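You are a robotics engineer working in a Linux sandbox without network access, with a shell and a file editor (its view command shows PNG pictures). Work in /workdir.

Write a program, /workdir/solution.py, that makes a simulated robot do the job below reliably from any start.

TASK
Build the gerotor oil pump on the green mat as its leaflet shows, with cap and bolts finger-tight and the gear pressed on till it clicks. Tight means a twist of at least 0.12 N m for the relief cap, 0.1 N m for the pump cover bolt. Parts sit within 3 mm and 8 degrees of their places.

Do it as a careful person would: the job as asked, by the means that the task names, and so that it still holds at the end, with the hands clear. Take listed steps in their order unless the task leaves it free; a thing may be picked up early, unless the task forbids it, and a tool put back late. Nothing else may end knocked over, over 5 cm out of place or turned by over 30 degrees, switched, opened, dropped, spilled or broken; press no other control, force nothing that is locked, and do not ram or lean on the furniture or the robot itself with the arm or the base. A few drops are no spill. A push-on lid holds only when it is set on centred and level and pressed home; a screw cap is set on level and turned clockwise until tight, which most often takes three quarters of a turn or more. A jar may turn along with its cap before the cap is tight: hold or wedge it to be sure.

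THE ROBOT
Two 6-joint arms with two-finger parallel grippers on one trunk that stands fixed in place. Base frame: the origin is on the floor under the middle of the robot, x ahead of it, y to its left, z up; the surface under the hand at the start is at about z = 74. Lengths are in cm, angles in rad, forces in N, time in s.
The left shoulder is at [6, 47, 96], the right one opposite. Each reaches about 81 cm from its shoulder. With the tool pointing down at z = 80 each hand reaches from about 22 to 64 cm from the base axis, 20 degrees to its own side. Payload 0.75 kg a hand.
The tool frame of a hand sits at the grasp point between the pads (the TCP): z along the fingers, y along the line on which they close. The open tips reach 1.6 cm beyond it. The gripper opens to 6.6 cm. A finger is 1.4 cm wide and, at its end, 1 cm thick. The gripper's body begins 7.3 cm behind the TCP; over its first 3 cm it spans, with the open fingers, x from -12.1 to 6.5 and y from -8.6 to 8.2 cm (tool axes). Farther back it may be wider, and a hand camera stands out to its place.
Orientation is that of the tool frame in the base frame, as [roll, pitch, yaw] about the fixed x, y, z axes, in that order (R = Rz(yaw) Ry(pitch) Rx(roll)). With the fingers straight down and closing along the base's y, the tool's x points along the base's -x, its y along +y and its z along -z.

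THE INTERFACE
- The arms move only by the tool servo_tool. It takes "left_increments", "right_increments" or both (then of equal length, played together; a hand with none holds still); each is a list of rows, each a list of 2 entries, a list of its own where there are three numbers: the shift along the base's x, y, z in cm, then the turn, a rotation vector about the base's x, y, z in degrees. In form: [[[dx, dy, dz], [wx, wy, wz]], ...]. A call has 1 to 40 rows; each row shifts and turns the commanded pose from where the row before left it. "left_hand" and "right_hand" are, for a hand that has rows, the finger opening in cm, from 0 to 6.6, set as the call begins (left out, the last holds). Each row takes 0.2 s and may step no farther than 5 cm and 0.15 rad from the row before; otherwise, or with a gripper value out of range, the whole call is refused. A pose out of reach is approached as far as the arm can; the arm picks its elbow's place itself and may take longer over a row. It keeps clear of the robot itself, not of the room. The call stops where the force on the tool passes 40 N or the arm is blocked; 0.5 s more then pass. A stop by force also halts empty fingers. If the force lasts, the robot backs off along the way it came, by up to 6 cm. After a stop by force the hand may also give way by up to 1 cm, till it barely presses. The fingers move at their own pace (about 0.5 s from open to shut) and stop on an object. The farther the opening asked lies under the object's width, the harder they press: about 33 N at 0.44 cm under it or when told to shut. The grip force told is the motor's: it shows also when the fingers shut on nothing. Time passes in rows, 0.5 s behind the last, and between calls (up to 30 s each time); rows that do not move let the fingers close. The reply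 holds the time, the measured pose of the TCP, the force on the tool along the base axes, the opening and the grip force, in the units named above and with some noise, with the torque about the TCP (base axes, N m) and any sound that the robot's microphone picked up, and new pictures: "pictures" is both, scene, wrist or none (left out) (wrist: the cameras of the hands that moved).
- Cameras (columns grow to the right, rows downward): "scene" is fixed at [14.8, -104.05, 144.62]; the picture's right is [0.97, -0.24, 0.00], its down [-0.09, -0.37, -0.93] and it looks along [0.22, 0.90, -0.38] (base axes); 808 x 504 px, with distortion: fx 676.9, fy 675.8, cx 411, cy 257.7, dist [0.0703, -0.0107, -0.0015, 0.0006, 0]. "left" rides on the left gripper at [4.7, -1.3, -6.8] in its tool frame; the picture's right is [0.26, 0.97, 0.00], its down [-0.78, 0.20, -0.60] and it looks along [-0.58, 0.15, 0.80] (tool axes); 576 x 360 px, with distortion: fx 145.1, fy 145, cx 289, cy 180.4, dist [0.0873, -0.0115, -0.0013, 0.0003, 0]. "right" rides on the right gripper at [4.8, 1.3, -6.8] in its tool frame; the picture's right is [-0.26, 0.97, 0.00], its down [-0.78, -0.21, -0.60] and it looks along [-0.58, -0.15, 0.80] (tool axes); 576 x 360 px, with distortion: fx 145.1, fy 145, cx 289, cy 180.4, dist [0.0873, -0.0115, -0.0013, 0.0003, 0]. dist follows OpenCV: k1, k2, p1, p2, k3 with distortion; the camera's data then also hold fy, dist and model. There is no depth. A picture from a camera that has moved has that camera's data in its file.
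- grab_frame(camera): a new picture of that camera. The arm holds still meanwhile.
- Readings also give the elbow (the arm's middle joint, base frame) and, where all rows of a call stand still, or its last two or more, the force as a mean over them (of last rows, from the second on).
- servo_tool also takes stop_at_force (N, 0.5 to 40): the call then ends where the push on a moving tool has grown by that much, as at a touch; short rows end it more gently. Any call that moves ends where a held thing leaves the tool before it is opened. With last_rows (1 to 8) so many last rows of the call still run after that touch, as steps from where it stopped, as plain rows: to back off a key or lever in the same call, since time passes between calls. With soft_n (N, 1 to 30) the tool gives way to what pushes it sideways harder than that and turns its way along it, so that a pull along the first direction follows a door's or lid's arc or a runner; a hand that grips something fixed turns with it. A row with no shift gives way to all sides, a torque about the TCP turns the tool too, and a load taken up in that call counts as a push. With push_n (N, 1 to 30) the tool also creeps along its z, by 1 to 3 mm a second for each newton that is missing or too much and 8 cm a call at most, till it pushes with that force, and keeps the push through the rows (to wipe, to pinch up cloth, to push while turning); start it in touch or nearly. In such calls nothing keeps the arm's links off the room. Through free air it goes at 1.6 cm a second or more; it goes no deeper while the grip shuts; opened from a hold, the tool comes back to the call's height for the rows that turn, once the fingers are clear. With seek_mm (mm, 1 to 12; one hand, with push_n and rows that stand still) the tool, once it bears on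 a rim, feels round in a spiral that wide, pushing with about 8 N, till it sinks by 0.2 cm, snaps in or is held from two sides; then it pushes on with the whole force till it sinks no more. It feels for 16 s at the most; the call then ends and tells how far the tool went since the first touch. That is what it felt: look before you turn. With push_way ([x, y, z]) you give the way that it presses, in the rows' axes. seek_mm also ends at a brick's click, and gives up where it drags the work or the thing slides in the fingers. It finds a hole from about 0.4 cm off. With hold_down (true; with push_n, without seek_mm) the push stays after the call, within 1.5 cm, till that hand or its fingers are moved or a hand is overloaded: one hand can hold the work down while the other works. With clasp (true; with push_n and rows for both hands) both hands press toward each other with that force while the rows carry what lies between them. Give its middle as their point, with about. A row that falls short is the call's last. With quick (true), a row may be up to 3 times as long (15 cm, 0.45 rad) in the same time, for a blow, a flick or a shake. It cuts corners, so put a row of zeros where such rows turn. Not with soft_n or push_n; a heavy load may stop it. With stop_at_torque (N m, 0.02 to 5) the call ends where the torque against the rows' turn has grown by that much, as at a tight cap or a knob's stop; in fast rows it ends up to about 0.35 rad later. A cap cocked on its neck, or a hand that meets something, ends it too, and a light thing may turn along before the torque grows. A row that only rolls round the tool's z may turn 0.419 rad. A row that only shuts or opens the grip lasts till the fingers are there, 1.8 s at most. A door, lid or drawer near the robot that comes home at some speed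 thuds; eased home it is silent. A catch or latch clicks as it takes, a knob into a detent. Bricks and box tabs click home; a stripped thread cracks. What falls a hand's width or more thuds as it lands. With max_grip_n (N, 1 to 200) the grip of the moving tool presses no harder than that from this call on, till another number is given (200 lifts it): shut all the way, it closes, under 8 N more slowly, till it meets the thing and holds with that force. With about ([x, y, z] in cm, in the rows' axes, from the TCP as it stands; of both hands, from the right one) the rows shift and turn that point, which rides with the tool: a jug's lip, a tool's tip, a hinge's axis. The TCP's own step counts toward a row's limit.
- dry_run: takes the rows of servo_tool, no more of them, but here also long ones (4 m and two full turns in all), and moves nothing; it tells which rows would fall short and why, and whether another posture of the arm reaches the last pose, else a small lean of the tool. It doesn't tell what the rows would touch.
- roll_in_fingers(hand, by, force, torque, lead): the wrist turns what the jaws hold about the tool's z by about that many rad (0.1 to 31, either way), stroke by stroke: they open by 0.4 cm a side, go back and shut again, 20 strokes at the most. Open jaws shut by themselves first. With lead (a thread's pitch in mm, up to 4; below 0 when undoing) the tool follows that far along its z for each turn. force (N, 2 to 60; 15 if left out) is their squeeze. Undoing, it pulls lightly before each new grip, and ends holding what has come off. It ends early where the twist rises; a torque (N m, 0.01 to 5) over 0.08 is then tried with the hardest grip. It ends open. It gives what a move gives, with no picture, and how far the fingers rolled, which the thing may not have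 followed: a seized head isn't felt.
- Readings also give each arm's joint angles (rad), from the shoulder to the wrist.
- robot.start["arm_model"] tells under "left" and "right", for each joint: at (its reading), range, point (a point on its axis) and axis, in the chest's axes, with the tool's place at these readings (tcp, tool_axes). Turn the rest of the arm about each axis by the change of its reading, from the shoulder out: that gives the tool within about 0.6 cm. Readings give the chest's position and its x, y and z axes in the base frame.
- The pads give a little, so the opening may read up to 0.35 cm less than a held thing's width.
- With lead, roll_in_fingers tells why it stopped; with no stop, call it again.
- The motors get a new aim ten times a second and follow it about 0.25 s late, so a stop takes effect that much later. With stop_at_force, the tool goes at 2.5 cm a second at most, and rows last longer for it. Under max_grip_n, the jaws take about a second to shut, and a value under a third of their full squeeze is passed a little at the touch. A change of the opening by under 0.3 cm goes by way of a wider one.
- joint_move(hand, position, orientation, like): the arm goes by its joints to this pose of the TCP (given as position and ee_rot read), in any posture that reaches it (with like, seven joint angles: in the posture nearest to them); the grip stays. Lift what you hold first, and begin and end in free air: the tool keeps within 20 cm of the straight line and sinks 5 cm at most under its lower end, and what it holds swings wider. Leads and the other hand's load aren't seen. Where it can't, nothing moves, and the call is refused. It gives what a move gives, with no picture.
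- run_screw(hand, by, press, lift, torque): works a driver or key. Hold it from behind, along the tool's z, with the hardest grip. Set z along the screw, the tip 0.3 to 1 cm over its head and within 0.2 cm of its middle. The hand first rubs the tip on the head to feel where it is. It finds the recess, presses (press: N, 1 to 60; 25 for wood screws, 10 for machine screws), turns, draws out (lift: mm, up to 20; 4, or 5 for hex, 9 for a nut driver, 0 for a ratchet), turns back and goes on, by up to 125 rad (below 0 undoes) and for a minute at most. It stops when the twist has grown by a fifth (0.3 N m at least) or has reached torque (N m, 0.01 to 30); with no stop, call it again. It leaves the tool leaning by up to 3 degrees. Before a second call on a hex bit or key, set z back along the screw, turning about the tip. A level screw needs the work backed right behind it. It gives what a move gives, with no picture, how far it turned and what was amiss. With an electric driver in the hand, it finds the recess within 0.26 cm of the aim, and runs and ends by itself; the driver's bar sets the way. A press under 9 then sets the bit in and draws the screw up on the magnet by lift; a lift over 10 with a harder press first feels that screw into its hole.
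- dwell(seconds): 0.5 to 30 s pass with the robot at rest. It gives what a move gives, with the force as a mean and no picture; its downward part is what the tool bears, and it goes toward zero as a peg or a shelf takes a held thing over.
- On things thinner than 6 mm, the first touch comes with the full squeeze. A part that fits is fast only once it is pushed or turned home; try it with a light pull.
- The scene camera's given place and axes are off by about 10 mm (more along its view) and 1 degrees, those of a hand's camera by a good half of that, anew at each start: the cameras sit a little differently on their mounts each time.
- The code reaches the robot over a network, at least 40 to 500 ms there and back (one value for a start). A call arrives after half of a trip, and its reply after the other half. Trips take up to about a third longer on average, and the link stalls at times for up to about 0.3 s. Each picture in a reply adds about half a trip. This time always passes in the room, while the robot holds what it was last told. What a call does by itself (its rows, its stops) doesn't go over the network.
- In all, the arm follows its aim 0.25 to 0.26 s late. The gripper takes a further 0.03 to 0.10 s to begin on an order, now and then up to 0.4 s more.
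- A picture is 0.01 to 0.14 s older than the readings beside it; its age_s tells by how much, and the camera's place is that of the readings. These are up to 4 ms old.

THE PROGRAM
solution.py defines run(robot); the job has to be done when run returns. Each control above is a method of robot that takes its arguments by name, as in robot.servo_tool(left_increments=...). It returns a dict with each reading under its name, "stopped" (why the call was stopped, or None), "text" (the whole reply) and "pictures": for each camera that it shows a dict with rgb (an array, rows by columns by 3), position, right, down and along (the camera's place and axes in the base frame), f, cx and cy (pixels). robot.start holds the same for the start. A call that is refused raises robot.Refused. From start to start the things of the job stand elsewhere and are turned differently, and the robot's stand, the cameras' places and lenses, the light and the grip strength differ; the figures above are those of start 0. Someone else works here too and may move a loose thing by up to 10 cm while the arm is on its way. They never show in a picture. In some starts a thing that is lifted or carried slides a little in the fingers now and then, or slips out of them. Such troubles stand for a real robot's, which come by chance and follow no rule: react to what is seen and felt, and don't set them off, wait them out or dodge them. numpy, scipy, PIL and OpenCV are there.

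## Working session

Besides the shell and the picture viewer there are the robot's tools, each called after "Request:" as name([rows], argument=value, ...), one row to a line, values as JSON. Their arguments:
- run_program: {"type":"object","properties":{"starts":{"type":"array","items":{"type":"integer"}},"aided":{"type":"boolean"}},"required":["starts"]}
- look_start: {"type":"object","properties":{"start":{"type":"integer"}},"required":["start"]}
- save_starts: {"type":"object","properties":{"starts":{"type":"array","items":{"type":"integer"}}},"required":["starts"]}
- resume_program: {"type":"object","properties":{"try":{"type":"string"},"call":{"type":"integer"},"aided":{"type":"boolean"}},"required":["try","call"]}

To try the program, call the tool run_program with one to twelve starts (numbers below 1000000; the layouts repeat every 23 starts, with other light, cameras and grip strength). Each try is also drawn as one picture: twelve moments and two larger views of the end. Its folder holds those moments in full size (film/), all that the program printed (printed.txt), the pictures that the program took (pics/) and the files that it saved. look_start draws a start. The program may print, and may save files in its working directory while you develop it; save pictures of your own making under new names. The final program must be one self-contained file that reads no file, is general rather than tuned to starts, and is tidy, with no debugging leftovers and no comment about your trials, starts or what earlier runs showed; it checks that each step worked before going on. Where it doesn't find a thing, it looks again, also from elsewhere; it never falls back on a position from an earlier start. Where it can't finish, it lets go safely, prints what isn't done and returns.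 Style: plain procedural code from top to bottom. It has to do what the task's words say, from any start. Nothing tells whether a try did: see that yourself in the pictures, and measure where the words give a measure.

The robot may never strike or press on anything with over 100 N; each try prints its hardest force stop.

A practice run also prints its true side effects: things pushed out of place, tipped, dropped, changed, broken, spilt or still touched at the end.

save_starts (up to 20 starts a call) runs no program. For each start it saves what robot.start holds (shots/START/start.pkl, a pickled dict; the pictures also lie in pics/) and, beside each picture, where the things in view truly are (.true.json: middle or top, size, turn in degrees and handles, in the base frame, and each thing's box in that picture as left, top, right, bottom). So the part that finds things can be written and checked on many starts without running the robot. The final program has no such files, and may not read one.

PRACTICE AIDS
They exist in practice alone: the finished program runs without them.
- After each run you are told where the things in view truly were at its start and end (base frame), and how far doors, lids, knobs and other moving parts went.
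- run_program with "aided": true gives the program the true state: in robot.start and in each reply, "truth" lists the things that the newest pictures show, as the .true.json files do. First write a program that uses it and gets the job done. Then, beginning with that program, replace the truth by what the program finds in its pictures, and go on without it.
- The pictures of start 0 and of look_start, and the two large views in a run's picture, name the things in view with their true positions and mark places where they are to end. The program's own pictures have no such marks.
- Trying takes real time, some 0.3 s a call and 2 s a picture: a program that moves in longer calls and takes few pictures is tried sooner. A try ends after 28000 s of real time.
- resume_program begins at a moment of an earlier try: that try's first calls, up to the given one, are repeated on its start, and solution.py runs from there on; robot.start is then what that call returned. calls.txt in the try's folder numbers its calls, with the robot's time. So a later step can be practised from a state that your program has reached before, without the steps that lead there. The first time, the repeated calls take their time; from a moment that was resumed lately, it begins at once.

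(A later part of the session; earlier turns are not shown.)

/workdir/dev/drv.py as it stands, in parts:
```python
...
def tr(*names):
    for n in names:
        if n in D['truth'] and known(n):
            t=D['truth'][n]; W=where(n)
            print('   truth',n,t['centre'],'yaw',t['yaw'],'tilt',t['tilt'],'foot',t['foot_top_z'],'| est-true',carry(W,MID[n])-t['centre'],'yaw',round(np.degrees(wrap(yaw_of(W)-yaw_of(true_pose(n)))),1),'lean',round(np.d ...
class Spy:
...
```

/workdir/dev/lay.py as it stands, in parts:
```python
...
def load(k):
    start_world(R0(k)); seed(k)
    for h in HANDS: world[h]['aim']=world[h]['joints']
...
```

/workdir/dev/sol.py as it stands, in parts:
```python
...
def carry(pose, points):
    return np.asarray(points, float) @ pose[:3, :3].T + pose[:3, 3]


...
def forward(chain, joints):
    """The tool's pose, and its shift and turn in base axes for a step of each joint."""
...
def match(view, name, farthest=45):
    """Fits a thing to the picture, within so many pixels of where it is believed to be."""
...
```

```bash
cd /workdir; cat > dev/st_pick.py <<'EOF'
import re,glob,sys,collections,numpy as np
R=collections.defaultdict(list)
for d in sorted(sum((glob.glob(f'/workdir/runs/{r}_start*') for r in sys.argv[1:]),[])):
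    cur=None
    for l in open(d+'/out.txt'):
        if l.startswith('# pick'):
            m=re.match(r'# pick \w+ (.+?) \[(.*?)\]t(\d+)',l); cur=m[1]; tilt=int(m[3]); low=None
        elif l.startswith('#') or l.startswith('Trouble'): cur=None
        elif cur and 'lowered' in l: low=float(l.split()[1])
        elif cur and 'in hand' in l and 'not seen' not in l:
            m=re.search(r'\[(.*?)\] axis \[(.*?)\]',l); p=np.array(m[1].split(),float); a=np.array(m[2].split(),float)
            R[cur.rstrip(' 12')].append((low,(np.array([.19,0,1.67])-p)@a,tilt)); cur=None
for n,v in R.items():
    v=np.array(v); w=v[v[:,2]<10]; print(n,len(v),'lowered pct',np.percentile(v[:,0],[0,10,50,90,100]).round(2),'tips (upright grips)',np.percentile(w[:,1],[0,10,25,50,75,90,100]).round(2))
EOF
python3 dev/st_pick.py 022 023 024;  F() { sed 's/ | est-true/ |/; s/foot //; s/truth //; s/  */ /g; s/\[ /[/g; s/ \]/]/g' | cut -c1-${1:-130}; }; awk '/# fit outer/{f=1} f' runs/024_start288/out.txt | grep -v "spot\| pic " | head -26 | F 150;  awk '/# fit plunger/{f=1} f' runs/024_start376/out.txt | grep -v "spot\| pic " | awk '/# insert/{f=1} f' | head -20 | F 150
```

```text
cap 53 lowered pct [-0.32 -0.21  0.    0.09  0.11] tips (upright grips) [0.29 0.45 0.58 0.82 0.94 1.   1.12]
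body 45 lowered pct [-0.18 -0.12 -0.04  0.1   0.11] tips (upright grips) [1.46 1.51 1.56 1.61 1.7  1.8  1.85]
cover 45 lowered pct [-0.18 -0.11  0.05  0.12  0.13] tips (upright grips) [0.76 0.86 1.   1.07 1.13 1.33 1.54]
outer rotor 50 lowered pct [-0.3  -0.2  -0.03  0.07  0.12] tips (upright grips) [0.18 0.46 0.65 0.71 0.8  0.87 1.13]
inner rotor 27 lowered pct [-0.35 -0.15  0.02  0.08  0.11] tips (upright grips) [1.82 1.87 2.03 2.12 2.18 2.22 2.24]
plunger 39 lowered pct [-0.34 -0.16 -0.01  0.09  0.12] tips (upright grips) [0.36 0.73 0.81 0.91 0.97 1.02 1.25]
spring 28 lowered pct [-0.11 -0.04  0.05  0.1   0.12] tips (upright grips) [1.12 1.28 1.34 1.39 1.43 1.49 1.78]
bolt 42 lowered pct [-0.38 -0.1   0.01  0.09  0.11] tips (upright grips) [0.45 0.52 0.58 0.62 0.72 0.79 1.23]
gear 114 lowered pct [-0.06 -0.03  0.03  0.1   0.12] tips (upright grips) [1.01 1.03 1.09 1.14 1.33 1.46 1.64]
# fit outer rotor @38
# inspect outer rotor @38
 outer rotor [41.7, -1.8, 74.7] yaw -163.0 tilt 0 [74.0, 75.4] | [0.17 0.15 0.] yaw -144.1 lean 0.0 
# pick right outer rotor [0.2 0. 2.4]t0 @41
 lowered -0.26 miss [0.1 0.09] p 0.6
 in hand outer rotor [-0.12 -0. 1.85] axis [0.01 0. -1.] w 5.5
 outer rotor [41.5, -2.0, 78.3] yaw -163.0 tilt 1 [77.6, 79.0] | [0.14 0.15 0.06] yaw -144.0 lean 0.5 
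 in hand outer rotor [-0.12 -0. 1.85] axis [0.01 0. -1.] w 5.5
 outer rotor [41.5, -2.0, 78.3] yaw -163.0 tilt 1 [77.6, 79.0] | [0.14 0.15 0.06] yaw -144.0 lean 0.5 
# insert outer rotor @62
 in hand outer rotor [-0.11 -0. 1.85] axis [0.01 0. -1.] w 5.5
 outer rotor [45.6, -16.6, 79.7] yaw -175.0 tilt 0 [79.0, 80.4] | [0.14 0.17 0.09] yaw -144.6 lean 0.3 
 lowered 0.46 miss [-0.02 0.04] p 5.2
 in hand outer rotor [-0.1 -0. 1.85] axis [0. 0. -1.] w 5.5
 outer rotor [45.4, -16.7, 77.9] yaw -175.0 tilt 0 [77.2, 78.6] | [0.15 0.15 0.04] yaw -144.0 lean 0.7 
 lowered 0.46 miss [-0.07 -0.14] p 5.9
 in hand outer rotor [-0.1 -0. 1.85] axis [0. 0. -1.] w 5.5
 outer rotor [45.5, -16.7, 77.8] yaw -175.0 tilt 0 [77.1, 78.5] | [0.06 0.11 0.04] yaw -144.5 lean 0.6 
 lowered 0.49 miss [-0.09 -0.09] p 4.9
 in hand outer rotor [-0.1 0. 1.81] axis [0.01 0. -1.] w 5.5
 outer rotor [45.4, -16.6, 77.7] yaw -176.0 tilt 2 [76.9, 78.6] | [0.1 0.07 0.14] yaw -143.9 lean 0.1 
 lowered 0.49 miss [-0.04 -0.07] p 5.1
 in hand outer rotor [-0.1 0.01 1.81] axis [0.02 0. -1.] w 5.5
 outer rotor [45.4, -16.6, 77.8] yaw -176.0 tilt 1 [77.1, 78.6] | [0.11 0.06 0.15] yaw -143.9 lean 0.3 
 lowered 0.50 miss [-0.14 -0.16] p 4.3
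 in hand outer rotor [-0.1 0.01 1.8] axis [0.03 -0. -1.] w 5.5
# insert plunger @241
 in hand plunger [0.15 0. 2.03] axis [-0.01 0. -1.] w 1.05
 plunger [46.8, 16.3, 81.4] yaw 167.0 tilt 1 [80.6, 82.2] | [0.11 0.72 -0.14] yaw -149.2 lean 0.6 
 lowered 0.37 miss [-0.04 0.06] p 4.0
 in hand plunger [0.15 0. 2.01] axis [0. 0. -1.] w 1.05
 plunger [46.7, 16.1, 79.4] yaw 167.0 tilt 1 [78.6, 80.2] | [0.21 0.85 -0.13] yaw -149.4 lean 0.2 
 lowered 0.31 miss [-0.01 0.07] p 4.4
 in hand plunger [0.15 0.01 1.99] axis [0.01 0. -1.] w 1.05
 plunger [46.5, 16.5, 79.1] yaw 168.0 tilt 2 [78.3, 80.0] | [0.2 0.79 -0.07] yaw -150.3 lean 0.6 
 lowered 0.38 miss [-0.1 0.08] p 4.9
 in hand plunger [0.15 0.01 1.98] axis [0.02 0. -1.] w 1.05
 plunger [46.9, 16.0, 79.6] yaw 168.0 tilt 2 [78.7, 80.4] | [0.17 0.83 -0.15] yaw -150.1 lean 0.2 
 lowered 0.38 miss [-0.07 0.12] p 5.1
 in hand plunger [0.17 0.01 1.96] axis [0.02 -0. -1.] w 1.05
 plunger [46.8, 16.3, 79.2] yaw 168.0 tilt 2 [78.3, 80.0] | [0.15 0.81 -0.11] yaw -150.3 lean 0.5 
 lowered 0.36 miss [-0.11 0.09] p 5.3
 in hand plunger [0.17 0.01 1.95] axis [0.02 0. -1.] w 1.05
 plunger [46.7, 16.1, 79.4] yaw 168.0 tilt 2 [78.6, 80.3] | [0.2 0.78 -0.05] yaw -150.3 lean 0.1 
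Trouble: the plunger did not go in @294
 at insert < fit
```

```bash
cd /workdir/dev; cat mv.py; grep -n "call" ../runs/024_start288/out.txt | sed -n 9,16p | cut -c1-40
```

```text
import sys,pickle,glob,numpy as np
np.set_printoptions(suppress=True,precision=3,linewidth=220)
r,k=sys.argv[1].split('_'); M=pickle.load(open(f'/workdir/runs/{r}_start{k}/moves.pkl','rb')); h=sys.argv[2]; a,b=map(int,sys.argv[3:5])
for m,n in zip(M,M[1:]):
    if a<=m[0]<=b:
        aim,j,sag,band,_,_,_=n[3][h]; f,w,g=m[3][h][4:]
        print(m[0],m[1],{x[-4:]:(round(v,2) if isinstance(v,float) else v) for x,v in m[2].items()},'j',j,'slack',((aim-j-sag)*1000).round().astype(int),'sag',(sag*1000).round().astype(int)[1:3],'F',f,'w',w)
28:  pic 8 call 41 right body:0.63/198/2
32:  pic 9 call 44 right outer rotor:0.7
33:  pic 10 call 46 right outer rotor:0.
35:  pic 11 call 57 right outer rotor:0.
36:  pic 12 call 59 right outer rotor:0.
37:  pic 13 call 62 right 
43:  pic 14 call 66 right 
46:  pic 15 call 68 right body:0.66/278/
```

```bash
cd /workdir/dev; cat > mv2.py <<'EOF'
import sys,pickle,glob,numpy as np, sol
np.set_printoptions(suppress=True,precision=2,linewidth=220)
r,k=sys.argv[1].split('_'); M=pickle.load(open(f'/workdir/runs/{r}_start{k}/moves.pkl','rb')); h=sys.argv[2]; a,b=map(int,sys.argv[3:5])
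ch=pickle.load(open(f'/workdir/runs/{r}_start{k}/snap00.pkl','rb'))[0]['world'][h]['chain']
for m,n in zip(M,M[1:]):
    if a<=m[0]<=b:
        aim,j,sag,band,_,_,_=n[3][h]; f,w,g=m[3][h][4:]
        print(m[0],round(m[1],1),{x[-4:]:(round(v,2) if isinstance(v,float) else v) for x,v in m[2].items()},'tcp',sol.forward(ch,j)[0][:3,3],'aimz %.2f'%sol.forward(ch,aim)[0][2,3],'slack',((aim-j-sag)*1000).round().astype(int),'sag',(sag*1000).round().astype(int)[1:3],'band',(band*1000).round()[1:3],'Fz',f and f[2],'w',w)
EOF
python3 mv2.py 024_288 right 44 60; python3 mv2.py 024_526 left 125 137
```

```text
44 94.7 {'ures': 'wrist'} tcp [42.04 -1.18 79.3 ] aimz 80.15 slack [ 2 13  3  1 -6  1] sag [-24  -9] band [17.  6.] Fz 3.0 w 6.61
45 95.9 {} tcp [42.03 -1.03 77.43] aimz 77.91 slack [ 3 14 11 -2 -6  0] sag [-28   0] band [17. 11.] Fz 3.5 w 6.61
46 96.7 {'ures': 'wrist'} tcp [42.03 -1.04 77.39] aimz 77.91 slack [ 3 14 10 -2 -5  0] sag [-28   0] band [17. 11.] Fz 4.2 w 6.61
47 97.8 {} tcp [41.85 -1.29 77.09] aimz 77.91 slack [ 2 13  1 -1  6 -1] sag [-28   0] band [17. 11.] Fz 0.8 w 6.61
48 98.5 {} tcp [41.85 -1.33 77.28] aimz 78.42 slack [ 2 11 -6 -1 -2 -2] sag [-28   1] band [17. 10.] Fz 1.8 w 6.61
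49 99.3 {} tcp [41.91 -1.31 77.31] aimz 78.42 slack [  1  13 -10  -1  -4  -1] sag [-28   1] band [17. 10.] Fz 2.4 w 6.61
50 100.4 {} tcp [42.06 -1.17 77.32] aimz 78.42 slack [ 1 11 -5 -3 -3 -2] sag [-28   1] band [17. 10.] Fz 2.2 w 6.61
51 101.2 {} tcp [41.9  -1.3  77.31] aimz 78.42 slack [-3 10 -4 -1  0 -1] sag [-28   1] band [17. 10.] Fz 1.8 w 6.61
52 102.2 {} tcp [41.86 -1.29 76.88] aimz 77.62 slack [-3 18 -7  1 -6 -2] sag [-28   1] band [17. 10.] Fz 3.2 w 6.61
53 103.2 {} tcp [41.98 -1.08 76.56] aimz 77.13 slack [-3 19 -3  1 -5 -1] sag [-28   1] band [17. 10.] Fz 3.2 w 6.61
54 104.2 {} tcp [42.02 -1.03 76.32] aimz 76.76 slack [  3  26 -12   1  10  -1] sag [-28   1] band [17. 10.] Fz 3.8 w 6.61
55 105.0 {} tcp [41.83 -1.32 75.81] aimz 76.57 slack [  4  23 -18   1  12  -1] sag [-28   1] band [17. 10.] Fz 3.2 w 6.61
56 106.0 {} tcp [41.77 -1.48 75.52] aimz 77.39 slack [ 0 -1 -8 -2  4  1] sag [-28   1] band [17. 10.] Fz -1.7 w 6.61
57 106.8 {'ures': 'wrist'} tcp [41.77 -1.48 75.52] aimz 77.39 slack [ 0 -1 -8 -2  4  1] sag [-28   1] band [17. 10.] Fz -1.5 w 6.61
58 108.4 {'hand': 0.0} tcp [41.68 -1.52 75.52] aimz 77.39 slack [  0   1 -13   0   5   1] sag [-28   1] band [17. 10.] Fz -0.3 w 5.5
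59 109.2 {'ures': 'wrist'} tcp [41.67 -1.52 75.52] aimz 77.39 slack [  0   7 -13  -1   5   1] sag [-33   0] band [17. 10.] Fz -0.3 w 5.5
60 110.5 {} tcp [41.56 -1.63 75.94] aimz 79.92 slack [  1 -25  -4  -1   2   2] sag [-41   1] band [25.  8.] Fz -8.2 w 5.5
125 239.6 {} tcp [40.63  3.51 77.49] aimz 77.90 slack [ 3 21  6  1 -4  3] sag [-33   2] band [21.  6.] Fz 3.9 w 6.58
126 240.5 {'ures': 'wrist'} tcp [40.61  3.51 77.42] aimz 77.90 slack [ 3 20  7  1 -4  3] sag [-33   2] band [21.  6.] Fz 3.7 w 6.58
127 241.6 {} tcp [40.56  3.5  77.39] aimz 77.90 slack [ 3 19  6  0 -6  1] sag [-33   4] band [21.  6.] Fz 3.6 w 6.58
128 242.6 {} tcp [40.59  3.42 77.7 ] aimz 78.42 slack [ 2 17 -2  0 -2  0] sag [-33   7] band [21.  6.] Fz 1.8 w 6.58
129 243.7 {} tcp [40.57  3.42 77.33] aimz 77.82 slack [  2  20   2   0 -12   2] sag [-33   7] band [21.  6.] Fz 3.9 w 6.58
130 244.8 {} tcp [40.77  3.16 77.07] aimz 77.32 slack [ 2 25  0 -1  0  3] sag [-33   7] band [21.  6.] Fz 3.3 w 6.58
131 245.9 {} tcp [40.64  3.36 76.51] aimz 76.83 slack [-3 24  0  0  4 -1] sag [-33   7] band [21.  6.] Fz 3.1 w 6.58
132 246.8 {} tcp [40.57  3.49 76.05] aimz 76.70 slack [-2 16  2 -1 -7 -1] sag [-33   7] band [21.  6.] Fz 3.1 w 6.58
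133 247.9 {} tcp [40.56  3.51 75.98] aimz 77.69 slack [ 0 -2  2  0 -2  0] sag [-33   7] band [21.  6.] Fz -0.2 w 6.58
134 248.8 {'ures': 'wrist'} tcp [40.57  3.5  76.  ] aimz 77.69 slack [ 0 -1 -1  0  1  0] sag [-33   7] band [21.  6.] Fz -1.3 w 6.58
135 250.6 {'hand': 0.0} tcp [40.56  3.49 76.  ] aimz 77.69 slack [ 0 -1 -1  0  1  0] sag [-33   7] band [21.  6.] Fz -0.1 w 5.48
136 251.5 {'ures': 'wrist'} tcp [40.56  3.49 76.  ] aimz 77.69 slack [ 0  7 -3  0  5  0] sag [-38   6] band [21.  6.] Fz -0.2 w 5.48
137 252.9 {} tcp [40.61  3.6  76.9 ] aimz 80.41 slack [  2 -24  -4   0   3   3] sag [-41   8] band [24.  6.] Fz -7.2 w 5.48
```

```bash
cd /workdir; for d in runs/02[234]_start*; do awk -v d=${d##*/} '/^# insert cap/{f=1;next} /^# screw_in|^Trouble/{f=0} f&&/lowered/{l=$0;getline t; if(t~/truth cap/) printf "%s %s %s", d,l,t; g=1} f&&/seated/&&g{getline t; print " => " t; g=0}' $d/out.txt; done | sed 's/truth cap \[[^]]*\] yaw [-0-9.]* //g; s/est-true//g; s/yaw [-0-9.]* lean [0-9.]*//g; s/foot//g; s/  */ /g; s/\[ /[/g; s/ \]/]/g; s/_start/_/; s/lowered //' | sed 's/| [^|]*$//' | cut -c1-170
```

```text
022_107 0.27 miss [-0.09 0.05] p 4.1 tilt 1 [78.1, 80.0] | [0.09 -0.06 -0.12] => tilt 0 [77.8, 79.7] 
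022_122 -0.05 miss [-0.04 0.04] p -0.0 tilt 0 [77.8, 79.7] | [0.25 0.1 -0.12] => tilt 0 [77.8, 79.7] 
022_141 0.08 miss [-0.01 0.01] p 0.4 tilt 0 [77.8, 79.7] | [-0.38 -0.01 -0.01] => tilt 0 [77.8, 79.7] 
022_157 0.04 miss [-0.06 0.04] p 0.0 tilt 0 [77.8, 79.7] | [-0.2 -0.09 -0.04] => tilt 0 [77.8, 79.7] 
022_171 -0.03 miss [0.05 -0.02] p 2.3 tilt 0 [77.8, 79.7] | [0.87 0.27 -0.09] => tilt 0 [77.8, 79.7] 
022_184 0.05 miss [-0.05 -0.04] p 0.0 tilt 0 [77.8, 79.8] | [-0.44 -0.03 -0.02] => tilt 0 [77.8, 79.7] 
022_212 0.35 miss [-0.14 0.07] p 4.3 tilt 2 [78.1, 80.1] | [0.84 0.26 -0.01] => tilt 0 [77.8, 79.7] 
022_228 0.32 miss [-0.09 0.17] p 4.4 tilt 1 [78.1, 80.0] | [0.55 0.97 -0.05] => tilt 0 [77.8, 79.7] 
022_252 0.11 miss [-0.09 -0.05] p 0.1 tilt 1 [77.9, 79.8] | [0.62 0.14 -0.08] => tilt 0 [77.8, 79.7] 
022_269 0.08 miss [0.01 -0.1] p 1.5 tilt 0 [77.8, 79.7] | [0.06 -0.59 -0.02] => tilt 0 [77.8, 79.7] 
022_52 0.25 miss [-0.09 0.05] p 5.0 tilt 1 [78.1, 80.0] | [0.18 -0.18 -0.01] => tilt 0 [77.8, 79.7] 
023_141 0.12 miss [0.02 0.02] p -0.0 tilt 0 [77.8, 79.7] | [-0.34 -0.08 0.03] => tilt 0 [77.8, 79.7] 
023_157 0.32 miss [0.07 0.07] p 5.2 tilt 1 [78.1, 80.0] | [-0.2 -0.05 0.03] => tilt 0 [77.8, 79.7] 
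023_171 0.00 miss [-0.05 0.01] p 0.7 tilt 0 [77.8, 79.7] | [0.8 0.18 -0.06] => tilt 0 [77.8, 79.7] 
023_269 0.06 miss [-0.01 0.02] p 0.0 tilt 0 [77.8, 79.7] | [0.16 -0.66 -0.03] => tilt 0 [77.8, 79.7] 
024_288 0.00 miss [-0.01 0.04] p 1.0 tilt 0 [77.8, 79.7] | [0.15 0.01 -0.07] => tilt 0 [77.8, 79.7] 
024_300 0.32 miss [-0.12 -0.04] p 4.0 tilt 0 [78.1, 80.0] | [-0.04 -0.19 0.02] => tilt 0 [77.8, 79.7] 
024_324 0.16 miss [0. 0.03] p 4.5 tilt 1 [78.1, 80.0] | [0.6 -0.22 -0.11] => tilt 0 [77.8, 79.7] 
024_349 0.04 miss [-0.06 -0.01] p 0.7 tilt 0 [77.9, 79.8] | [-0.14 -0.03 -0.05] => tilt 0 [77.8, 79.7] 
024_376 0.03 miss [0.04 -0.03] p 0.0 tilt 0 [77.8, 79.7] | [0.09 0.81 -0.08] => tilt 0 [77.8, 79.7] 
024_400 0.09 miss [-0.01 -0.03] p 0.8 tilt 0 [77.9, 79.8] | [-0.13 -0.74 -0.02] => tilt 0 [77.8, 79.7] 
024_425 0.02 miss [-0.04 -0.03] p 0.0 tilt 0 [77.8, 79.8] | [0.28 -0.42 -0.06] => tilt 0 [77.8, 79.7] 
024_451 0.08 miss [0. -0.01] p 0.0 tilt 0 [77.9, 79.8] | [-0.28 0.5 -0.02] => tilt 0 [77.8, 79.7] 
024_477 0.26 miss [-0.18 -0.15] p 4.0 tilt 1 [78.1, 80.0] | [-0.15 0.65 -0.03] => tilt 91 [76.7, 79.1] 
024_501 0.11 miss [0.02 -0.03] p 0.0 tilt 0 [77.8, 79.8] | [0.36 0.07 0.] => tilt 0 [77.8, 79.7] 
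024_526 -0.01 miss [0.02 0.05] p 0.4 tilt 0 [77.8, 79.7] | [0.22 -0.95 -0.1] => tilt 0 [77.8, 79.7] 
```

```bash
cd /workdir; F() { sed 's/ | est-true/ |/; s/foot //; s/truth //; s/  */ /g; s/\[ /[/g; s/ \]/]/g' | cut -c1-${1:-130}; }; for s in 324 376 477; do grep -B4 -A9 -m1 "not seen in hand body" runs/024_start$s/out.txt | F 140 | uniq; echo; done; grep -B3 "did not get" runs/024_start451/out.txt | F; grep -h -B2 -A2 "STOP.*force" runs/024_start{300,501}/out.txt | F 150
```

```text
 lowered 0.05 miss [-0.05 0.01] p 0.9
 pic 15 call 61 left body:0.52/276/0 plunger:0.70/39/0
 pic 16 call 63 left body:0.12/281/2 plunger:0.68/37/0
 pic 17 call 67 left 
 not seen in hand body
 in hand body [0.55 -3.43 3.3] axis [-0.26 0. -0.97] w 1.17
 body [42.0, -1.9, 79.6] yaw -176.0 tilt 0 [77.5, 81.7] | [-0.08 -0.02 0.1] yaw -9.8 lean 0.9 
 in hand body [0.55 -3.43 3.3] axis [-0.26 0. -0.97] w 1.17
 body [42.0, -1.9, 79.6] yaw -176.0 tilt 0 [77.5, 81.7] | [-0.08 -0.02 0.1] yaw -9.8 lean 0.9 
# put left body [44.5 16.4 74.]t0 @67
 pic 18 call 71 left 
 in hand body [0.12 -3.3 3.45] axis [-0.26 -0.01 -0.97] w 1.17
 body [44.7, 15.6, 77.8] yaw -170.0 tilt 1 [75.7, 80.0] | [0.48 0.06 0.14] yaw 3.5 lean 0.6 
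 lowered 0.35 miss [-0.12 -0.01] p 6.0

 lowered -0.16 miss [0.21 -0.13] p 0.0
 pic 18 call 85 left body:0.51/455/0
 pic 19 call 87 left body:0.47/429/6
 pic 20 call 91 left 
 not seen in hand body
 in hand body [0.83 3.26 3.22] axis [-0.44 -0. -0.9] w 1.35
 body [49.0, 2.9, 79.3] yaw 95.0 tilt 8 [76.2, 82.4] | [0.14 1.04 0.37] yaw 3.4 lean 0.3 
 in hand body [0.83 3.26 3.22] axis [-0.44 -0. -0.9] w 1.35
 body [49.0, 2.9, 79.3] yaw 95.0 tilt 8 [76.2, 82.4] | [0.14 1.04 0.37] yaw 3.4 lean 0.3 
# put left body [46.8 22.5 74.]t0 @91
 pic 21 call 95 left 
 not seen in hand body
 in hand body [0.83 3.26 3.22] axis [-0.44 -0. -0.9] w 1.35
 body [46.7, 20.8, 77.8] yaw 176.0 tilt 9 [74.7, 80.9] | [0.08 0.64 0.33] yaw 4.2 lean 0.1 

 lowered 0.03 miss [0.17 -0.15] p 0.2
 pic 29 call 148 right body:0.51/439/0 cover:0.61/94/0
 pic 30 call 150 right body:0.33/402/12 cover:0.61/91/1
 pic 31 call 154 right 
 not seen in hand body
 in hand body [1.9 -3.59 3.38] axis [-0.63 0.01 -0.77] w 0.75
 body [59.2, -18.5, 79.5] yaw 131.0 tilt 3 [77.0, 82.0] | [-0.5 1.1 0.33] yaw -1.8 lean 0.0 
 in hand body [1.9 -3.59 3.38] axis [-0.63 0.01 -0.77] w 0.75
 body [59.2, -18.5, 79.5] yaw 131.0 tilt 3 [77.0, 82.0] | [-0.5 1.1 0.33] yaw -1.8 lean 0.0 
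# put right body [51. -20.8 74.]t0 @154
 pic 32 call 158 right 
 not seen in hand body
 in hand body [1.89 -3.59 3.38] axis [-0.64 0.01 -0.77] w 0.75
 body [50.2, -22.4, 77.6] yaw 123.0 tilt 3 [75.1, 80.0] | [-0.29 0.99 0.35] yaw -1.9 lean 0.0 

 pic 43 call 189 left gear:0.55/274/0 plunger:0.65/48/0
 lowered -0.19 miss [0.3 -0.18] p 0.0
 pic 44 call 195 left gear:0.51/266/1 plunger:0.70/47/0
Trouble: the fingers did not get the plunger @196
--
 pic 63 call 278 left rack:0.86/94/1 spring:0.79/34/0
 lowered 0.08 miss [0.05 -0.15] p 1.6
 pic 64 call 288 left rack:0.82/92/1 spring:0.69/37/0
Trouble: the fingers did not get the spring @289
 stroke tip [48.95 -17.02 78.5] Fz 8.0 p -2.6 tw 0.026 lag -30 w 1.22
# tighten right @741
 STOP 742 stopped in row 5 (right hand): the force on the tool passed its limit at 42 N (the readings are from after the
 creep -930 tip [48.99 -16.99 78.48] Fz 9.4 p -2.5 tw 0.159 lag -18 w 1.22
 creep -960 tip [48.97 -17.02 78.47] Fz 9.6 p -2.5 tw 0.141 lag -19 w 1.23
--
 creep -1139 tip [48.98 -17.03 78.48] Fz 13.7 p -2.4 tw 0.136 lag -17 w 1.25
 tight False
 STOP 754 stopped in row 6 (right hand): the force on the tool passed its limit at 44 N (the readings are from after the
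 pic 130 call 756 right body:0.33/437/7 cover:0.62/176/8 gear:0.75/311/8 inner rotor:0.58/31/0 bolt 2:0.13/53/0 bolt 1:0.18/55/0 cap:0.12/102/1 rack:0
 pic 131 call 759 right body:0.48/311/1 cover:0.70/175/0 inner rotor:0.63/24/0 bolt 2:0.18/37/0 cap:0.13/78/0 rack:0.69/108/1
--
 stroke tip [44.87 16.79 77.72] Fz 8.1 p -0.1 tw 0.070 lag 11 w 1.17
# tighten left @955
 STOP 956 stopped in row 5 (left hand): the force on the tool passed its limit at 48 N (the readings are from after the 
 creep 2073 tip [44.88 16.79 77.68] Fz 8.8 p -0.0 tw 0.151 lag 17 w 1.17
 creep 2044 tip [44.88 16.79 77.68] Fz 9.8 p -0.0 tw 0.195 lag 19 w 1.17
```

```bash
cd /workdir/dev; python3 mv2.py 024_300 right 733 744 | cut -c1-170; python3 mv2.py 024_501 left 949 958 | cut -c1-170; python3 mv2.py 024_451 left 190 197 | cut -c1-170;  python3 mv2.py 024_451 left 285 290 | cut -c1-170; grep -h "^ *stroke" ../runs/024*/out.txt | awk '{for(i=1;i<=NF;i++) if($i=="Fz") print $(i+1)}' | sort -n | awk '{a[NR]=$1} END{print NR,a[1],a[int(NR*.1)],a[int(NR*.5)],a[int(NR*.9)],a[int(NR*.98)],a[NR]}';  grep -h "^ *creep" ../runs/024*/out.txt | awk '{for(i=1;i<=NF;i++) if($i=="Fz") print $(i+1)}' | sort -n | awk '{a[NR]=$1} END{print NR,a[1],a[int(NR*.1)],a[int(NR*.5)],a[int(NR*.9)],a[int(NR*.98)],a[NR]}'
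```

```text
733 1263.0 {} tcp [ 50.18 -15.72  81.42] aimz 77.68 slack [ 2 27  3  0  1 10] sag [34 13] band [29. 10.] Fz 2.0 w 2.64
734 1264.2 {} tcp [ 50.4  -15.55  81.55] aimz 79.89 slack [  2 -22  23   1  -9   9] sag [34 13] band [29. 10.] Fz -2.9 w 2.64
735 1265.5 {} tcp [ 50.12 -15.87  81.24] aimz 79.63 slack [  0 -19  16   3  -5   7] sag [34 13] band [29. 10.] Fz -3.4 w 2.64
736 1266.7 {} tcp [ 49.79 -16.03  80.3 ] aimz 76.74 slack [-3 25  3  2  2  8] sag [34 13] band [29. 10.] Fz 2.4 w 2.64
737 1268.0 {} tcp [ 49.46 -15.95  80.21] aimz 76.74 slack [-23  14  20  73 -28 -30] sag [34 13] band [29. 10.] Fz 0.8 w 2.64
738 1269.3 {'hand': 0.0} tcp [ 49.63 -15.79  81.01] aimz 78.06 slack [-25  -4  31  73 -39 -37] sag [34 13] band [29. 10.] Fz -1.6 w 1.21
739 1271.0 {} tcp [ 49.31 -16.04  80.14] aimz 75.44 slack [-22  32  27  74 -27 -28] sag [34 13] band [29. 10.] Fz 7.3 w 1.21
740 1281.4 {'rque': 0.08} tcp [ 49.46 -16.73  79.9 ] aimz 79.90 slack [  1 -34 -13  16  18  32] sag [34 13] band [29. 10.] Fz -0.9 w 1.22
741 1282.4 {'hand': 'right', 'tion': [-3.047, -0.13400000000000012, 2.81], 'like': [0.59, 0.93, 0.0, 0.963, 0.051, 1.403, 0.902]} tcp [ 49.47 -16.72  79.89] aimz 79.90 sl
742 1284.3 {} tcp [ 49.49 -16.72  79.87] aimz 79.87 slack [  1 -34 -13  16  18  32] sag [34 13] band [29. 10.] Fz -1.2 w 1.22
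743 1285.2 {'hand': 'right', 'tion': [-3.0529999999999995, -0.1409999999999998, 2.791], 'like': [0.585, 0.932, 0.0, 0.962, 0.061, 1.405, 0.915]} tcp [ 49.51 -16.71  79.86
744 1286.3 {} tcp [ 49.51 -16.72  79.86] aimz 79.87 slack [  0 -35 -12  19  18  18] sag [34 13] band [29. 10.] Fz 9.4 w 1.22
949 1602.0 {} tcp [44.96 16.59 79.88] aimz 78.78 slack [ 1 29 -6 -2 -5 -1] sag [-5  4] band [29. 11.] Fz 2.9 w 2.67
950 1603.1 {} tcp [44.73 16.82 79.56] aimz 78.24 slack [-3 28  5 -1 -2  1] sag [-5  2] band [29.  9.] Fz 3.2 w 2.67
951 1605.0 {} tcp [44.57 16.99 79.28] aimz 78.24 slack [  0  22   6  -6 -11  17] sag [-5  2] band [29.  9.] Fz 2.0 w 2.67
952 1606.3 {'hand': 0.0} tcp [44.63 17.04 79.55] aimz 79.47 slack [  2   1   9   0 -16  -2] sag [-5  2] band [29.  9.] Fz -0.1 w 1.17
953 1607.9 {} tcp [44.58 16.98 79.38] aimz 76.68 slack [ 0 48 22 -6 -6  8] sag [-5  2] band [29.  9.] Fz 14.2 w 1.17
954 1609.3 {'rque': 0.08} tcp [44.65 16.97 79.38] aimz 79.38 slack [-1  5 -2 -3 33 -6] sag [-5  2] band [29.  9.] Fz 0.6 w 1.17
955 1610.3 {'hand': 'left', 'tion': [3.1379999999999995, 0.020999999999999908, -1.733], 'like': [0.667, 0.693, 0.0, 1.436, -0.019, 1.023, 2.086]} tcp [44.64 16.97 79.38] 
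956 1612.3 {} tcp [44.66 16.97 79.34] aimz 79.34 slack [-1  5 -2 -3 33 -6] sag [-5  2] band [29.  9.] Fz 4.4 w 1.17
957 1613.2 {'hand': 'left', 'tion': [3.1411853071795863, 0.017000000000000126, -1.7239999999999998], 'like': [0.667, 0.693, 0.0, 1.442, -0.016, 1.018, 2.091]} tcp [44.65 
958 1614.3 {} tcp [44.65 16.97 79.34] aimz 79.34 slack [ -1   4  -1  -2  31 -17] sag [-5  2] band [29.  9.] Fz 8.8 w 1.17
190 321.7 {} tcp [61.25 15.6  77.69] aimz 78.50 slack [-3 20  3  2 -4 -4] sag [-29  -9] band [29.  6.] Fz 3.5 w 2.59
191 322.8 {} tcp [61.32 15.67 78.01] aimz 79.21 slack [ -3  22 -11   2   6  -3] sag [-29 -13] band [29. 11.] Fz 2.2 w 2.59
192 324.0 {} tcp [61.64 15.5  77.72] aimz 78.53 slack [ -2  16  16  -1 -18  -1] sag [-29 -13] band [29. 11.] Fz 4.4 w 2.59
193 325.5 {} tcp [61.12 15.8  76.81] aimz 77.24 slack [-2 25  8  1 -1 -3] sag [-29 -13] band [29. 11.] Fz 3.2 w 2.59
194 326.7 {} tcp [61.33 15.74 77.44] aimz 79.08 slack [  0   1  20   2 -17  -2] sag [-29 -13] band [29. 11.] Fz 0.6 w 2.59
195 327.8 {'ures': 'wrist'} tcp [61.43 15.64 77.62] aimz 79.08 slack [  0   0  27   2 -20  -3] sag [-29 -13] band [29. 11.] Fz 1.5 w 2.59
196 329.7 {'hand': 0.0} tcp [61.46 15.54 77.77] aimz 79.08 slack [ -1   3  25   1 -16  -1] sag [-29 -13] band [29. 11.] Fz 0.2 w 0.0
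197 330.9 {} tcp [61.76 15.36 78.66] aimz 80.06 slack [  0   0  28  -1 -20  -3] sag [-29 -13] band [29. 11.] Fz 1.1 w 0.0
285 452.2 {} tcp [43.85 -5.17 79.02] aimz 79.87 slack [-1 24  8 -3 -7  0] sag [-46  11] band [22.  6.] Fz 2.8 w 2.52
286 453.6 {} tcp [43.68 -4.99 78.71] aimz 79.51 slack [  3  19  18  -3 -11  -1] sag [-46  11] band [22.  6.] Fz 2.7 w 2.52
287 454.9 {} tcp [43.9  -5.27 79.77] aimz 81.35 slack [  1   1  31  -2 -22   0] sag [-46  11] band [22.  6.] Fz 0.2 w 2.52
288 456.0 {'ures': 'wrist'} tcp [43.91 -5.27 79.76] aimz 81.35 slack [  1   0  34  -1 -24  -2] sag [-46  11] band [22.  6.] Fz 0.5 w 2.52
289 457.8 {'hand': 0.0} tcp [43.95 -5.35 79.86] aimz 81.35 slack [  0   0  37   0 -22  -1] sag [-46  11] band [22.  6.] Fz 1.6 w 0.0
290 459.0 {} tcp [44.19 -5.65 81.25] aimz 82.52 slack [  0   8  27   1 -19  -2] sag [-46  11] band [22.  6.] Fz 1.1 w 0.0
233 5.7 8.0 13.5 17.0 18.1 20.1
464 0.2 14.6 19.5 24.6 31.5 36.1
```

```bash
cd /workdir/dev; cat > mv3.py <<'EOF'
import sys,pickle,glob,numpy as np, sol
np.set_printoptions(suppress=True,precision=2,linewidth=220)
r,k=sys.argv[1].split('_'); M=pickle.load(open(f'/workdir/runs/{r}_start{k}/moves.pkl','rb')); h=sys.argv[2]; a,b=map(int,sys.argv[3:5])
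ch=pickle.load(open(f'/workdir/runs/{r}_start{k}/snap00.pkl','rb'))[0]['world'][h]['chain']
I=lambda v:(1000*v).round().astype(int)
for m,n in zip(M,M[1:]):
    if a<=m[0]<=b:
        aim,j,sag,band,_,_,_=n[3][h]; f,w,g=m[3][h][4:]
        st=lambda q:np.linalg.norm(sol.carry(sol.forward(ch,q)[0],(0,0,-20))-ch['points'][1])
        print(m[0],round(m[1],1),'aim',I(aim),'aim-j',I(aim-j),'stretch %.2f %.2f'%(st(aim),st(j)),'F',f)
EOF
python3 mv3.py 024_451 left 186 199; python3 mv3.py 024_451 left 279 291;  python3 mv3.py 024_300 right 730 740; sed -n 190,197p ../runs/024_start451/calls.txt | cut -c1-200
```

```text
186 316.7 aim [ 498 1036  751   76 1064  -49] aim-j [  3  -8   8  -1 -15   7] stretch 58.24 58.31 F [3.3, -1.0, 5.0]
187 317.7 aim [ 498 1036  751   76 1064  -49] aim-j [  2  -7   4  -1 -12   7] stretch 58.24 58.27 F [3.5, -2.0, 3.0]
188 319.4 aim [ 492 1066  766   82 1019  -58] aim-j [ -2   0 -10   2  -5  -3] stretch 58.12 58.03 F [2.1, -1.2, 3.1]
189 320.4 aim [ 492 1066  766   82 1019  -58] aim-j [-2 -2 -8  2 -7 -3] stretch 58.12 58.05 F [2.2, -1.3, 3.6]
190 321.7 aim [ 492 1066  766   82 1012  -58] aim-j [-4 -9 -5  2 -6 -4] stretch 58.12 58.07 F [-0.3, -0.7, 3.5]
191 322.8 aim [ 490 1066  742   82 1038  -58] aim-j [ -4  -7 -24   2  10  -3] stretch 58.32 58.12 F [-19.3, 9.6, 2.2]
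192 324.0 aim [ 490 1079  742   82 1016  -58] aim-j [ -3 -13   3  -1 -14  -1] stretch 58.32 58.35 F [-8.8, 2.7, 4.4]
193 325.5 aim [ 490 1097  742   82 1043  -58] aim-j [-3 -4 -5  1  3 -3] stretch 58.32 58.28 F [2.8, 0.0, 3.2]
194 326.7 aim [ 492 1072  734   80 1044  -55] aim-j [ -1 -28   7   2 -14  -2] stretch 58.38 58.44 F [-15.4, 8.8, 0.6]
195 327.8 aim [ 492 1072  734   80 1044  -55] aim-j [ -1 -29  14   2 -16  -3] stretch 58.38 58.50 F [-14.9, 8.8, 1.5]
196 329.7 aim [ 492 1072  734   80 1044  -55] aim-j [ -2 -26  12   2 -12  -1] stretch 58.38 58.48 F [8.3, -3.7, 0.2]
197 330.9 aim [ 494 1069  709   79 1060  -54] aim-j [ -1 -28  15  -1 -17  -3] stretch 58.58 58.69 F [-18.9, 9.9, 1.1]
198 332.6 aim [ 494 1069  709   79 1060  -54] aim-j [ -1 -28  17  -1 -19  -3] stretch 58.58 58.71 F [-17.2, 8.7, 0.5]
199 333.9 aim [ 494 1014  657   82 1128  -55] aim-j [  0 -56  -6   2   0  -2] stretch 58.96 58.91 F [3.3, -1.4, -5.9]
279 445.2 aim [ 906 1065  677  134 1104 -243] aim-j [ -3 -28   7   1  -7  -1] stretch 58.82 58.86 F [-5.6, 7.2, -0.1]
280 446.3 aim [ 904 1065  656  134 1117 -243] aim-j [ -4 -30  13   3 -12  -4] stretch 58.97 59.06 F [4.6, -5.6, 1.8]
281 447.3 aim [ 904 1065  656  134 1127 -243] aim-j [ -3 -27   5   3  -4  -5] stretch 58.97 59.00 F [-6.6, 8.1, -0.8]
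282 448.6 aim [ 904 1075  656  134 1107 -243] aim-j [ -3 -24  22   2 -33  -3] stretch 58.97 59.12 F [-13.2, 16.6, 2.7]
283 449.8 aim [ 909 1083  656  134 1104 -243] aim-j [ -1 -18  14   3 -13  -5] stretch 58.97 59.06 F [4.4, -4.7, 4.5]
284 451.0 aim [ 905 1090  656  134 1118 -243] aim-j [ -5 -19  10   4  -8  -4] stretch 58.97 59.03 F [-10.0, 12.6, 2.6]
285 452.2 aim [ 904 1099  656  134 1099 -243] aim-j [ -3 -22  19   1 -17  -4] stretch 58.97 59.10 F [5.1, -5.7, 2.8]
286 453.6 aim [ 908 1103  656  134 1111 -243] aim-j [  2 -26  29   0 -21  -5] stretch 58.97 59.16 F [2.8, -2.2, 2.7]
287 454.9 aim [ 905 1084  638  137 1123 -242] aim-j [  0 -45  42   2 -32  -3] stretch 59.09 59.36 F [-1.0, 0.2, 0.2]
288 456.0 aim [ 905 1084  638  137 1123 -242] aim-j [  0 -46  45   3 -34  -6] stretch 59.09 59.37 F [-0.5, 0.1, 0.5]
289 457.8 aim [ 905 1084  638  137 1123 -242] aim-j [ -1 -46  48   4 -32  -5] stretch 59.09 59.39 F [2.4, -2.3, 1.6]
290 459.0 aim [ 905 1084  602  137 1145 -240] aim-j [ -1 -37  38   5 -29  -6] stretch 59.32 59.54 F [-13.0, 18.4, 1.1]
291 460.6 aim [ 905 1084  602  137 1145 -240] aim-j [ -1 -43  32   1 -23  -6] stretch 59.32 59.51 F [8.4, -10.6, 0.8]
730 1259.8 aim [-628  869 1120   11 1215  885] aim-j [  2  60  12 -20 -11 -32] stretch 54.24 54.40 F [-12.0, -7.6, 1.8]
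731 1260.7 aim [-622  869 1120    1 1219  885] aim-j [  1  59  13 -17 -13 -30] stretch 54.24 54.41 F [-9.4, -6.6, 1.5]
732 1261.9 aim [-622  879 1120    1 1202  885] aim-j [  2  62  15 -19 -21 -24] stretch 54.24 54.43 F [-9.4, -5.8, 2.6]
733 1263.0 aim [-621  888 1120    1 1198  891] aim-j [  1  62  16 -16 -17 -23] stretch 54.24 54.45 F [-8.1, -5.7, 2.0]
734 1264.2 aim [-621  833 1145    1 1170  891] aim-j [  0  12  36 -15 -26 -23] stretch 53.89 54.37 F [15.9, 11.4, -2.9]
735 1265.5 aim [-621  826 1169    1 1155  891] aim-j [ -2  15  29 -13 -23 -25] stretch 53.56 53.96 F [15.6, 12.1, -3.4]
736 1266.7 aim [-625  881 1169    1 1151  891] aim-j [ -4  59  15 -14 -16 -24] stretch 53.56 53.77 F [-4.9, -5.7, 2.4]
737 1268.0 aim [-625  881 1169    1 1151 1938] aim-j [-24  48  32  57 -46 -62] stretch 53.56 54.01 F [-14.6, -8.8, 0.8]
738 1269.3 aim [-602  867 1149  -72 1179 1969] aim-j [-27  31  44  57 -56 -69] stretch 53.84 54.44 F [-12.0, -7.7, -1.6]
739 1271.0 aim [-577  927 1134 -130 1215 2006] aim-j [-23  66  40  58 -44 -60] stretch 54.05 54.58 F [-5.2, -0.7, 7.3]
740 1281.4 aim [-590  930  965  -50 1404 -902] aim-j [0 0 0 0 0 0] stretch 56.17 56.17 F [-4.4, -2.8, -0.9]
190 321.7 s servo_tool
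191 322.8 s servo_tool
192 324.0 s servo_tool
193 325.5 s servo_tool
194 326.7 s servo_tool
195 327.8 s servo_tool
196 329.7 s servo_tool
197 330.9 s servo_tool
```

```bash
cd /workdir/dev; cat > mv4.py <<'EOF'
import sys,pickle,glob,numpy as np, sol
np.set_printoptions(suppress=True,precision=2,linewidth=220)
I=lambda v:(1000*v).round().astype(int)
for d in sorted(glob.glob(f'/workdir/runs/{sys.argv[1]}_start*')):
    M=pickle.load(open(d+'/moves.pkl','rb')); ch=pickle.load(open(d+'/snap00.pkl','rb'))[0]['world']
    for h in ('left','right'):
        last=None; ev=[]
        for m,n in zip(M,M[1:]):
            aim,j,sag,band,_,_,_=n[3][h]
            if aim is None or aim.shape==(): continue
            off=np.abs((aim-j)[[0,3,5]]*[2,1,0]).max()
            bad=off>.015
            if bad and not last: ev.append([m[0],0,0])
            if bad: ev[-1][1]+=1; ev[-1][2]=max(ev[-1][2],round(1000*off))
            last=bad
        ev=[e for e in ev if e[1]>3]
        if ev: print(d[-8:],h,len(M),ev)
EOF
python3 mv4.py 024; python3 mv4.py 023
```

```text
start212 left 3646 [[4, 9, 27], [189, 4, 20], [1207, 4, 22], [1226, 7, 19], [1399, 4, 19], [1785, 6, 21], [2061, 6, 23], [2077, 4, 19], [2103, 10, 26], [2117, 4, 23], [2192, 7, 20], [2263, 5, 23], [2270, 4, 22], [2276, 8, 19], [2330, 7, 28], [2345, 4, 19], [2388, 4, 19], [2415, 6, 24], [2446, 6, 23], [2478, 7, 19], [2514, 9, 27], [2525, 9, 23], [2577, 7, 21], [2595, 7, 27], [2604, 5, 25], [2645, 8, 21], [2656, 4, 21], [2676, 6, 25], [2683, 4, 25], [2690, 5, 19], [2721, 17, 31], [2740, 9, 38], [2751, 6, 28], [2762, 8, 22], [2782, 8, 20], [2801, 5, 18], [2809, 4, 25], [2819, 8, 20], [2834, 6, 29], [2843, 8, 23], [2854, 4, 24], [2887, 7, 26], [2899, 10, 39], [2914, 19, 29], [2949, 4, 22], [2956, 6, 27], [2964, 11, 29], [2982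, 6, 24], [2993, 19, 32], [3038, 9, 22], [3060, 5, 26], [3074, 16, 30], [3104, 4, 19], [3115, 7, 25], [3125, 5, 22], [3132, 5, 28], [3146, 6, 22], [3157, 17, 33], [3191, 7, 26], [3201, 6, 27], [3208, 6, 23], [3216, 22, 30], [3244, 19, 32], [3269, 5, 17], [3299, 6, 29], [3312, 9, 27], [3323, 6, 26], [3331, 11, 25], [3345, 8, 23], [3373, 24, 28], [3402, 15, 29], [3424, 10, 26], [3442, 6, 21], [3450, 4, 17], [3455, 7, 29], [3470, 8, 27], [3481, 20, 36], [3504, 9, 25], [3522, 7, 25], [3532, 5, 21], [3552, 6, 24], [3560, 20, 33], [3604, 6, 34], [3618, 5, 18], [3626, 4, 31], [3632, 13, 37]]
start212 right 3646 [[194, 12, 19]]
start288 right 960 [[18, 4, 19]]
start300 right 972 [[666, 58, 80], [730, 4, 20]]
start324 left 1787 [[1473, 10, 20], [1490, 6, 20]]
start349 left 983 [[503, 480, 30]]
start376 left 993 [[4, 15, 26], [683, 6, 19]]
start376 right 993 [[688, 305, 27]]
start425 right 923 [[18, 15, 21]]
start451 left 1014 [[302, 35, 21], [424, 6, 22]]
start451 right 1014 [[18, 21, 22], [55, 248, 18], [409, 4, 17]]
start477 left 1263 [[3, 6, 21]]
start477 right 1263 [[535, 4, 19], [541, 4, 18], [619, 4, 21], [678, 4, 17], [708, 10, 26], [760, 5, 27], [823, 10, 28], [891, 4, 24], [928, 9, 19], [954, 6, 27], [971, 4, 25], [977, 6, 24], [997, 13, 29], [1020, 5, 20], [1036, 4, 25], [1046, 13, 44], [1079, 5, 26], [1089, 17, 26], [1107, 29, 37], [1139, 23, 55], [1165, 46, 36], [1213, 50, 64]]
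start501 left 1035 [[23, 4, 20]]
start501 right 1035 [[27, 50, 20], [137, 115, 17]]
start526 left 1328 [[3, 15, 23], [511, 4, 17], [1057, 12, 38], [1098, 4, 16], [1169, 9, 21], [1259, 4, 18], [1273, 12, 27], [1299, 4, 23], [1304, 17, 37]]
start526 right 1328 [[1295, 15, 18]]
start141 left 1290 [[4, 5, 19], [114, 26, 17]]
start157 right 1601 [[1386, 215, 23]]
start171 left 1067 [[730, 35, 30], [797, 16, 18], [826, 17, 16], [846, 7, 16]]
start269 left 1018 [[40, 25, 18], [78, 35, 16], [135, 4, 21], [555, 52, 24], [617, 9, 16], [655, 24, 15], [742, 276, 15]]
start269 right 1018 [[199, 5, 60], [519, 37, 19]]
```

```bash
cd /workdir/dev; python3 mv3.py 024_300 right 657 672;  python3 mv3.py 024_477 right 1030 1048 | cut -c1-110; grep -n "@6[4-9][0-9]" ../runs/024_start300/out.txt | head; grep -h TEXT ../runs/024*/out.txt | cut -d' ' -f6- | cut -c1-100 | sort | uniq -c | sort -rn | head
```

```text
657 1168.8 aim [-414  718 1386  -53 1043 1141] aim-j [0 0 0 0 0 0] stretch 50.18 50.18 F [0.1, -0.8, 0.4]
658 1169.8 aim [-414  718 1386  -53 1043 1141] aim-j [0 0 0 0 0 0] stretch 50.18 50.18 F [0.0, -1.2, 7.3]
659 1171.5 aim [-413  784 1390  -59 1021 1146] aim-j [  0  59   7  -3 -17   0] stretch 50.10 50.22 F [-11.8, -6.3, 33.3]
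660 1172.7 aim [-413  784 1390  -59 1021 1116] aim-j [  0  59   7  -3 -16 -20] stretch 50.10 50.22 F [-10.4, -5.6, 35.6]
661 1173.8 aim [-413  784 1390  -59 1021 1086] aim-j [  0  59   5  -3 -14 -24] stretch 50.10 50.19 F [-15.5, -8.4, 36.1]
662 1175.5 aim [-413  784 1390  -59 1021 1056] aim-j [  2  60   6  -6 -19 -36] stretch 50.10 50.21 F [-10.8, -4.6, 0.4]
663 1176.8 aim [-413  784 1390  -59 1021 1026] aim-j [  4  60   6  -8 -19 -32] stretch 50.10 50.20 F [-2.2, -1.0, 2.6]
664 1177.9 aim [-413  784 1390  -59 1021  996] aim-j [  6  60   7 -14 -20 -31] stretch 50.10 50.21 F [-6.0, -1.4, 3.2]
665 1179.1 aim [-413  784 1390  -59 1021  966] aim-j [  7  60   7 -12 -22 -30] stretch 50.10 50.21 F [-10.3, -3.5, 0.2]
666 1180.2 aim [-413  784 1390  -59 1021  936] aim-j [ 11  60   7 -20 -22 -27] stretch 50.10 50.22 F [-7.6, -2.5, 2.0]
667 1181.4 aim [-413  784 1390  -59 1021  906] aim-j [ 12  61   5 -21 -20 -29] stretch 50.10 50.18 F [6.1, 3.7, 5.3]
668 1182.5 aim [-413  784 1390  -59 1021  876] aim-j [ 11  62   4 -20 -19 -36] stretch 50.10 50.16 F [8.5, 4.8, 5.6]
669 1183.7 aim [-424  731 1374  -52 1020  918] aim-j [  1  10   6 -18 -22 -16] stretch 50.38 50.48 F [-3.8, -2.4, -12.5]
670 1185.2 aim [-424  731 1374  -52 1020  918] aim-j [  1  26  19 -17 -26 -17] stretch 50.38 50.69 F [4.4, 2.7, -5.2]
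671 1186.4 aim [-424  680 1329  -44 1046  917] aim-j [  1   8  35 -20 -27 -14] stretch 51.12 51.69 F [-2.2, -0.5, -6.9]
672 1187.8 aim [-422  646 1370  -53 1117  916] aim-j [  3  12  45 -18 -22 -16] stretch 50.45 51.19 F [14.3, 6.0, -3.6]
1030 1938.9 aim [-663  -64 2226   32  581   13] aim-j [-11 -39   0   8  12 -10] stretch 31.97 31.98 F [7.2, 7.
1031 1939.7 aim [-663  -64 2226   32  581   13] aim-j [-11 -37  -3   7  16 -10] stretch 31.97 31.89 F [7.3, 7.
1032 1943.2 aim [-541  813  825   49 1516   -4] aim-j [ -5 -13  -6   0   8  -2] stretch 57.61 57.55 F [-16.9, 
1033 1945.4 aim [-535  892  999   32 1258   10] aim-j [ -6 -12   4   0   2   1] stretch 55.75 55.80 F [2.6, 1.
1034 1946.2 aim [-535  892  999   32 1258   10] aim-j [ -6 -14   5   0   2   1] stretch 55.75 55.82 F [0.0, 1.
1035 1948.0 aim [-535  800  938   32 1363   10] aim-j [ -6 -50 -23  -1  22   0] stretch 56.46 56.20 F [-0.1, 0
1036 1949.7 aim [-572  438 1643   31  779    5] aim-j [-12 -53  11   1  -3  -2] stretch 45.39 45.62 F [10.9, 7
1037 1950.7 aim [-573  502 1670   39  725    9] aim-j [-13  -5  -2   8   6  -3] stretch 44.86 44.82 F [2.1, 1.
1038 1951.5 aim [-573  502 1670   39  725    9] aim-j [-12  -6  -3   7   6  -2] stretch 44.86 44.81 F [1.8, 1.
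1039 1953.0 aim [-573  409 1638   32  803   11] aim-j [-10 -46 -14  -1  12   1] stretch 45.49 45.22 F [0.4, -0
1040 1956.6 aim [-410  615 1350 -245 1152 1558] aim-j [ -7 -14  -6   2   7   1] stretch 50.77 50.68 F [-14.0, 
1041 1957.4 aim [-410  615 1350 -245 1152 1558] aim-j [ -7 -16  -2   3   3  -1] stretch 50.77 50.73 F [-13.6, 
1042 1964.0 aim [ -656   561  1375   175  1150 -1389] aim-j [ -7 -49   2  -5  -1   2] stretch 50.36 50.40 F [0
1043 1965.0 aim [ -646   637  1397   160  1087 -1393] aim-j [ -3 -11  12  -9 -10   0] stretch 49.99 50.19 F [2
1044 1965.8 aim [ -646   637  1397   160  1087 -1393] aim-j [ -3 -12  12  -9 -10   1] stretch 49.99 50.19 F [1
1045 1968.3 aim [ -646   499  1277   147  1297 -1357] aim-j [ -4 -49 -16  -7  16   2] stretch 51.96 51.71 F [1
1046 1972.6 aim [-959  713  964   23 1335   15] aim-j [-11   0 -32  -1  17   7] stretch 56.17 55.80 F [-10.5, 
1047 1973.4 aim [-959  713  964   23 1335   15] aim-j [-10   0 -33  -3  19   7] stretch 56.17 55.79 F [-9.4, -
1048 1976.6 aim [-959  632  550   23 1789    8] aim-j [ -8 -39 -42   0  27   2] stretch 59.63 59.40 F [0.9, 1.
402:# tighten right @658
413:# check_home bolt 1 @672
420:# fit bolt 2 @673
421:# pick right bolt 2 [-0.1  0.2  2.3]t0 @673
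432:# insert bolt 2 @691
      8 heard: snap
      2 heard: thud
      1 right hand out of reach, approached as far as the arm can: row 1 (row 1: the arm would meet the robo
```

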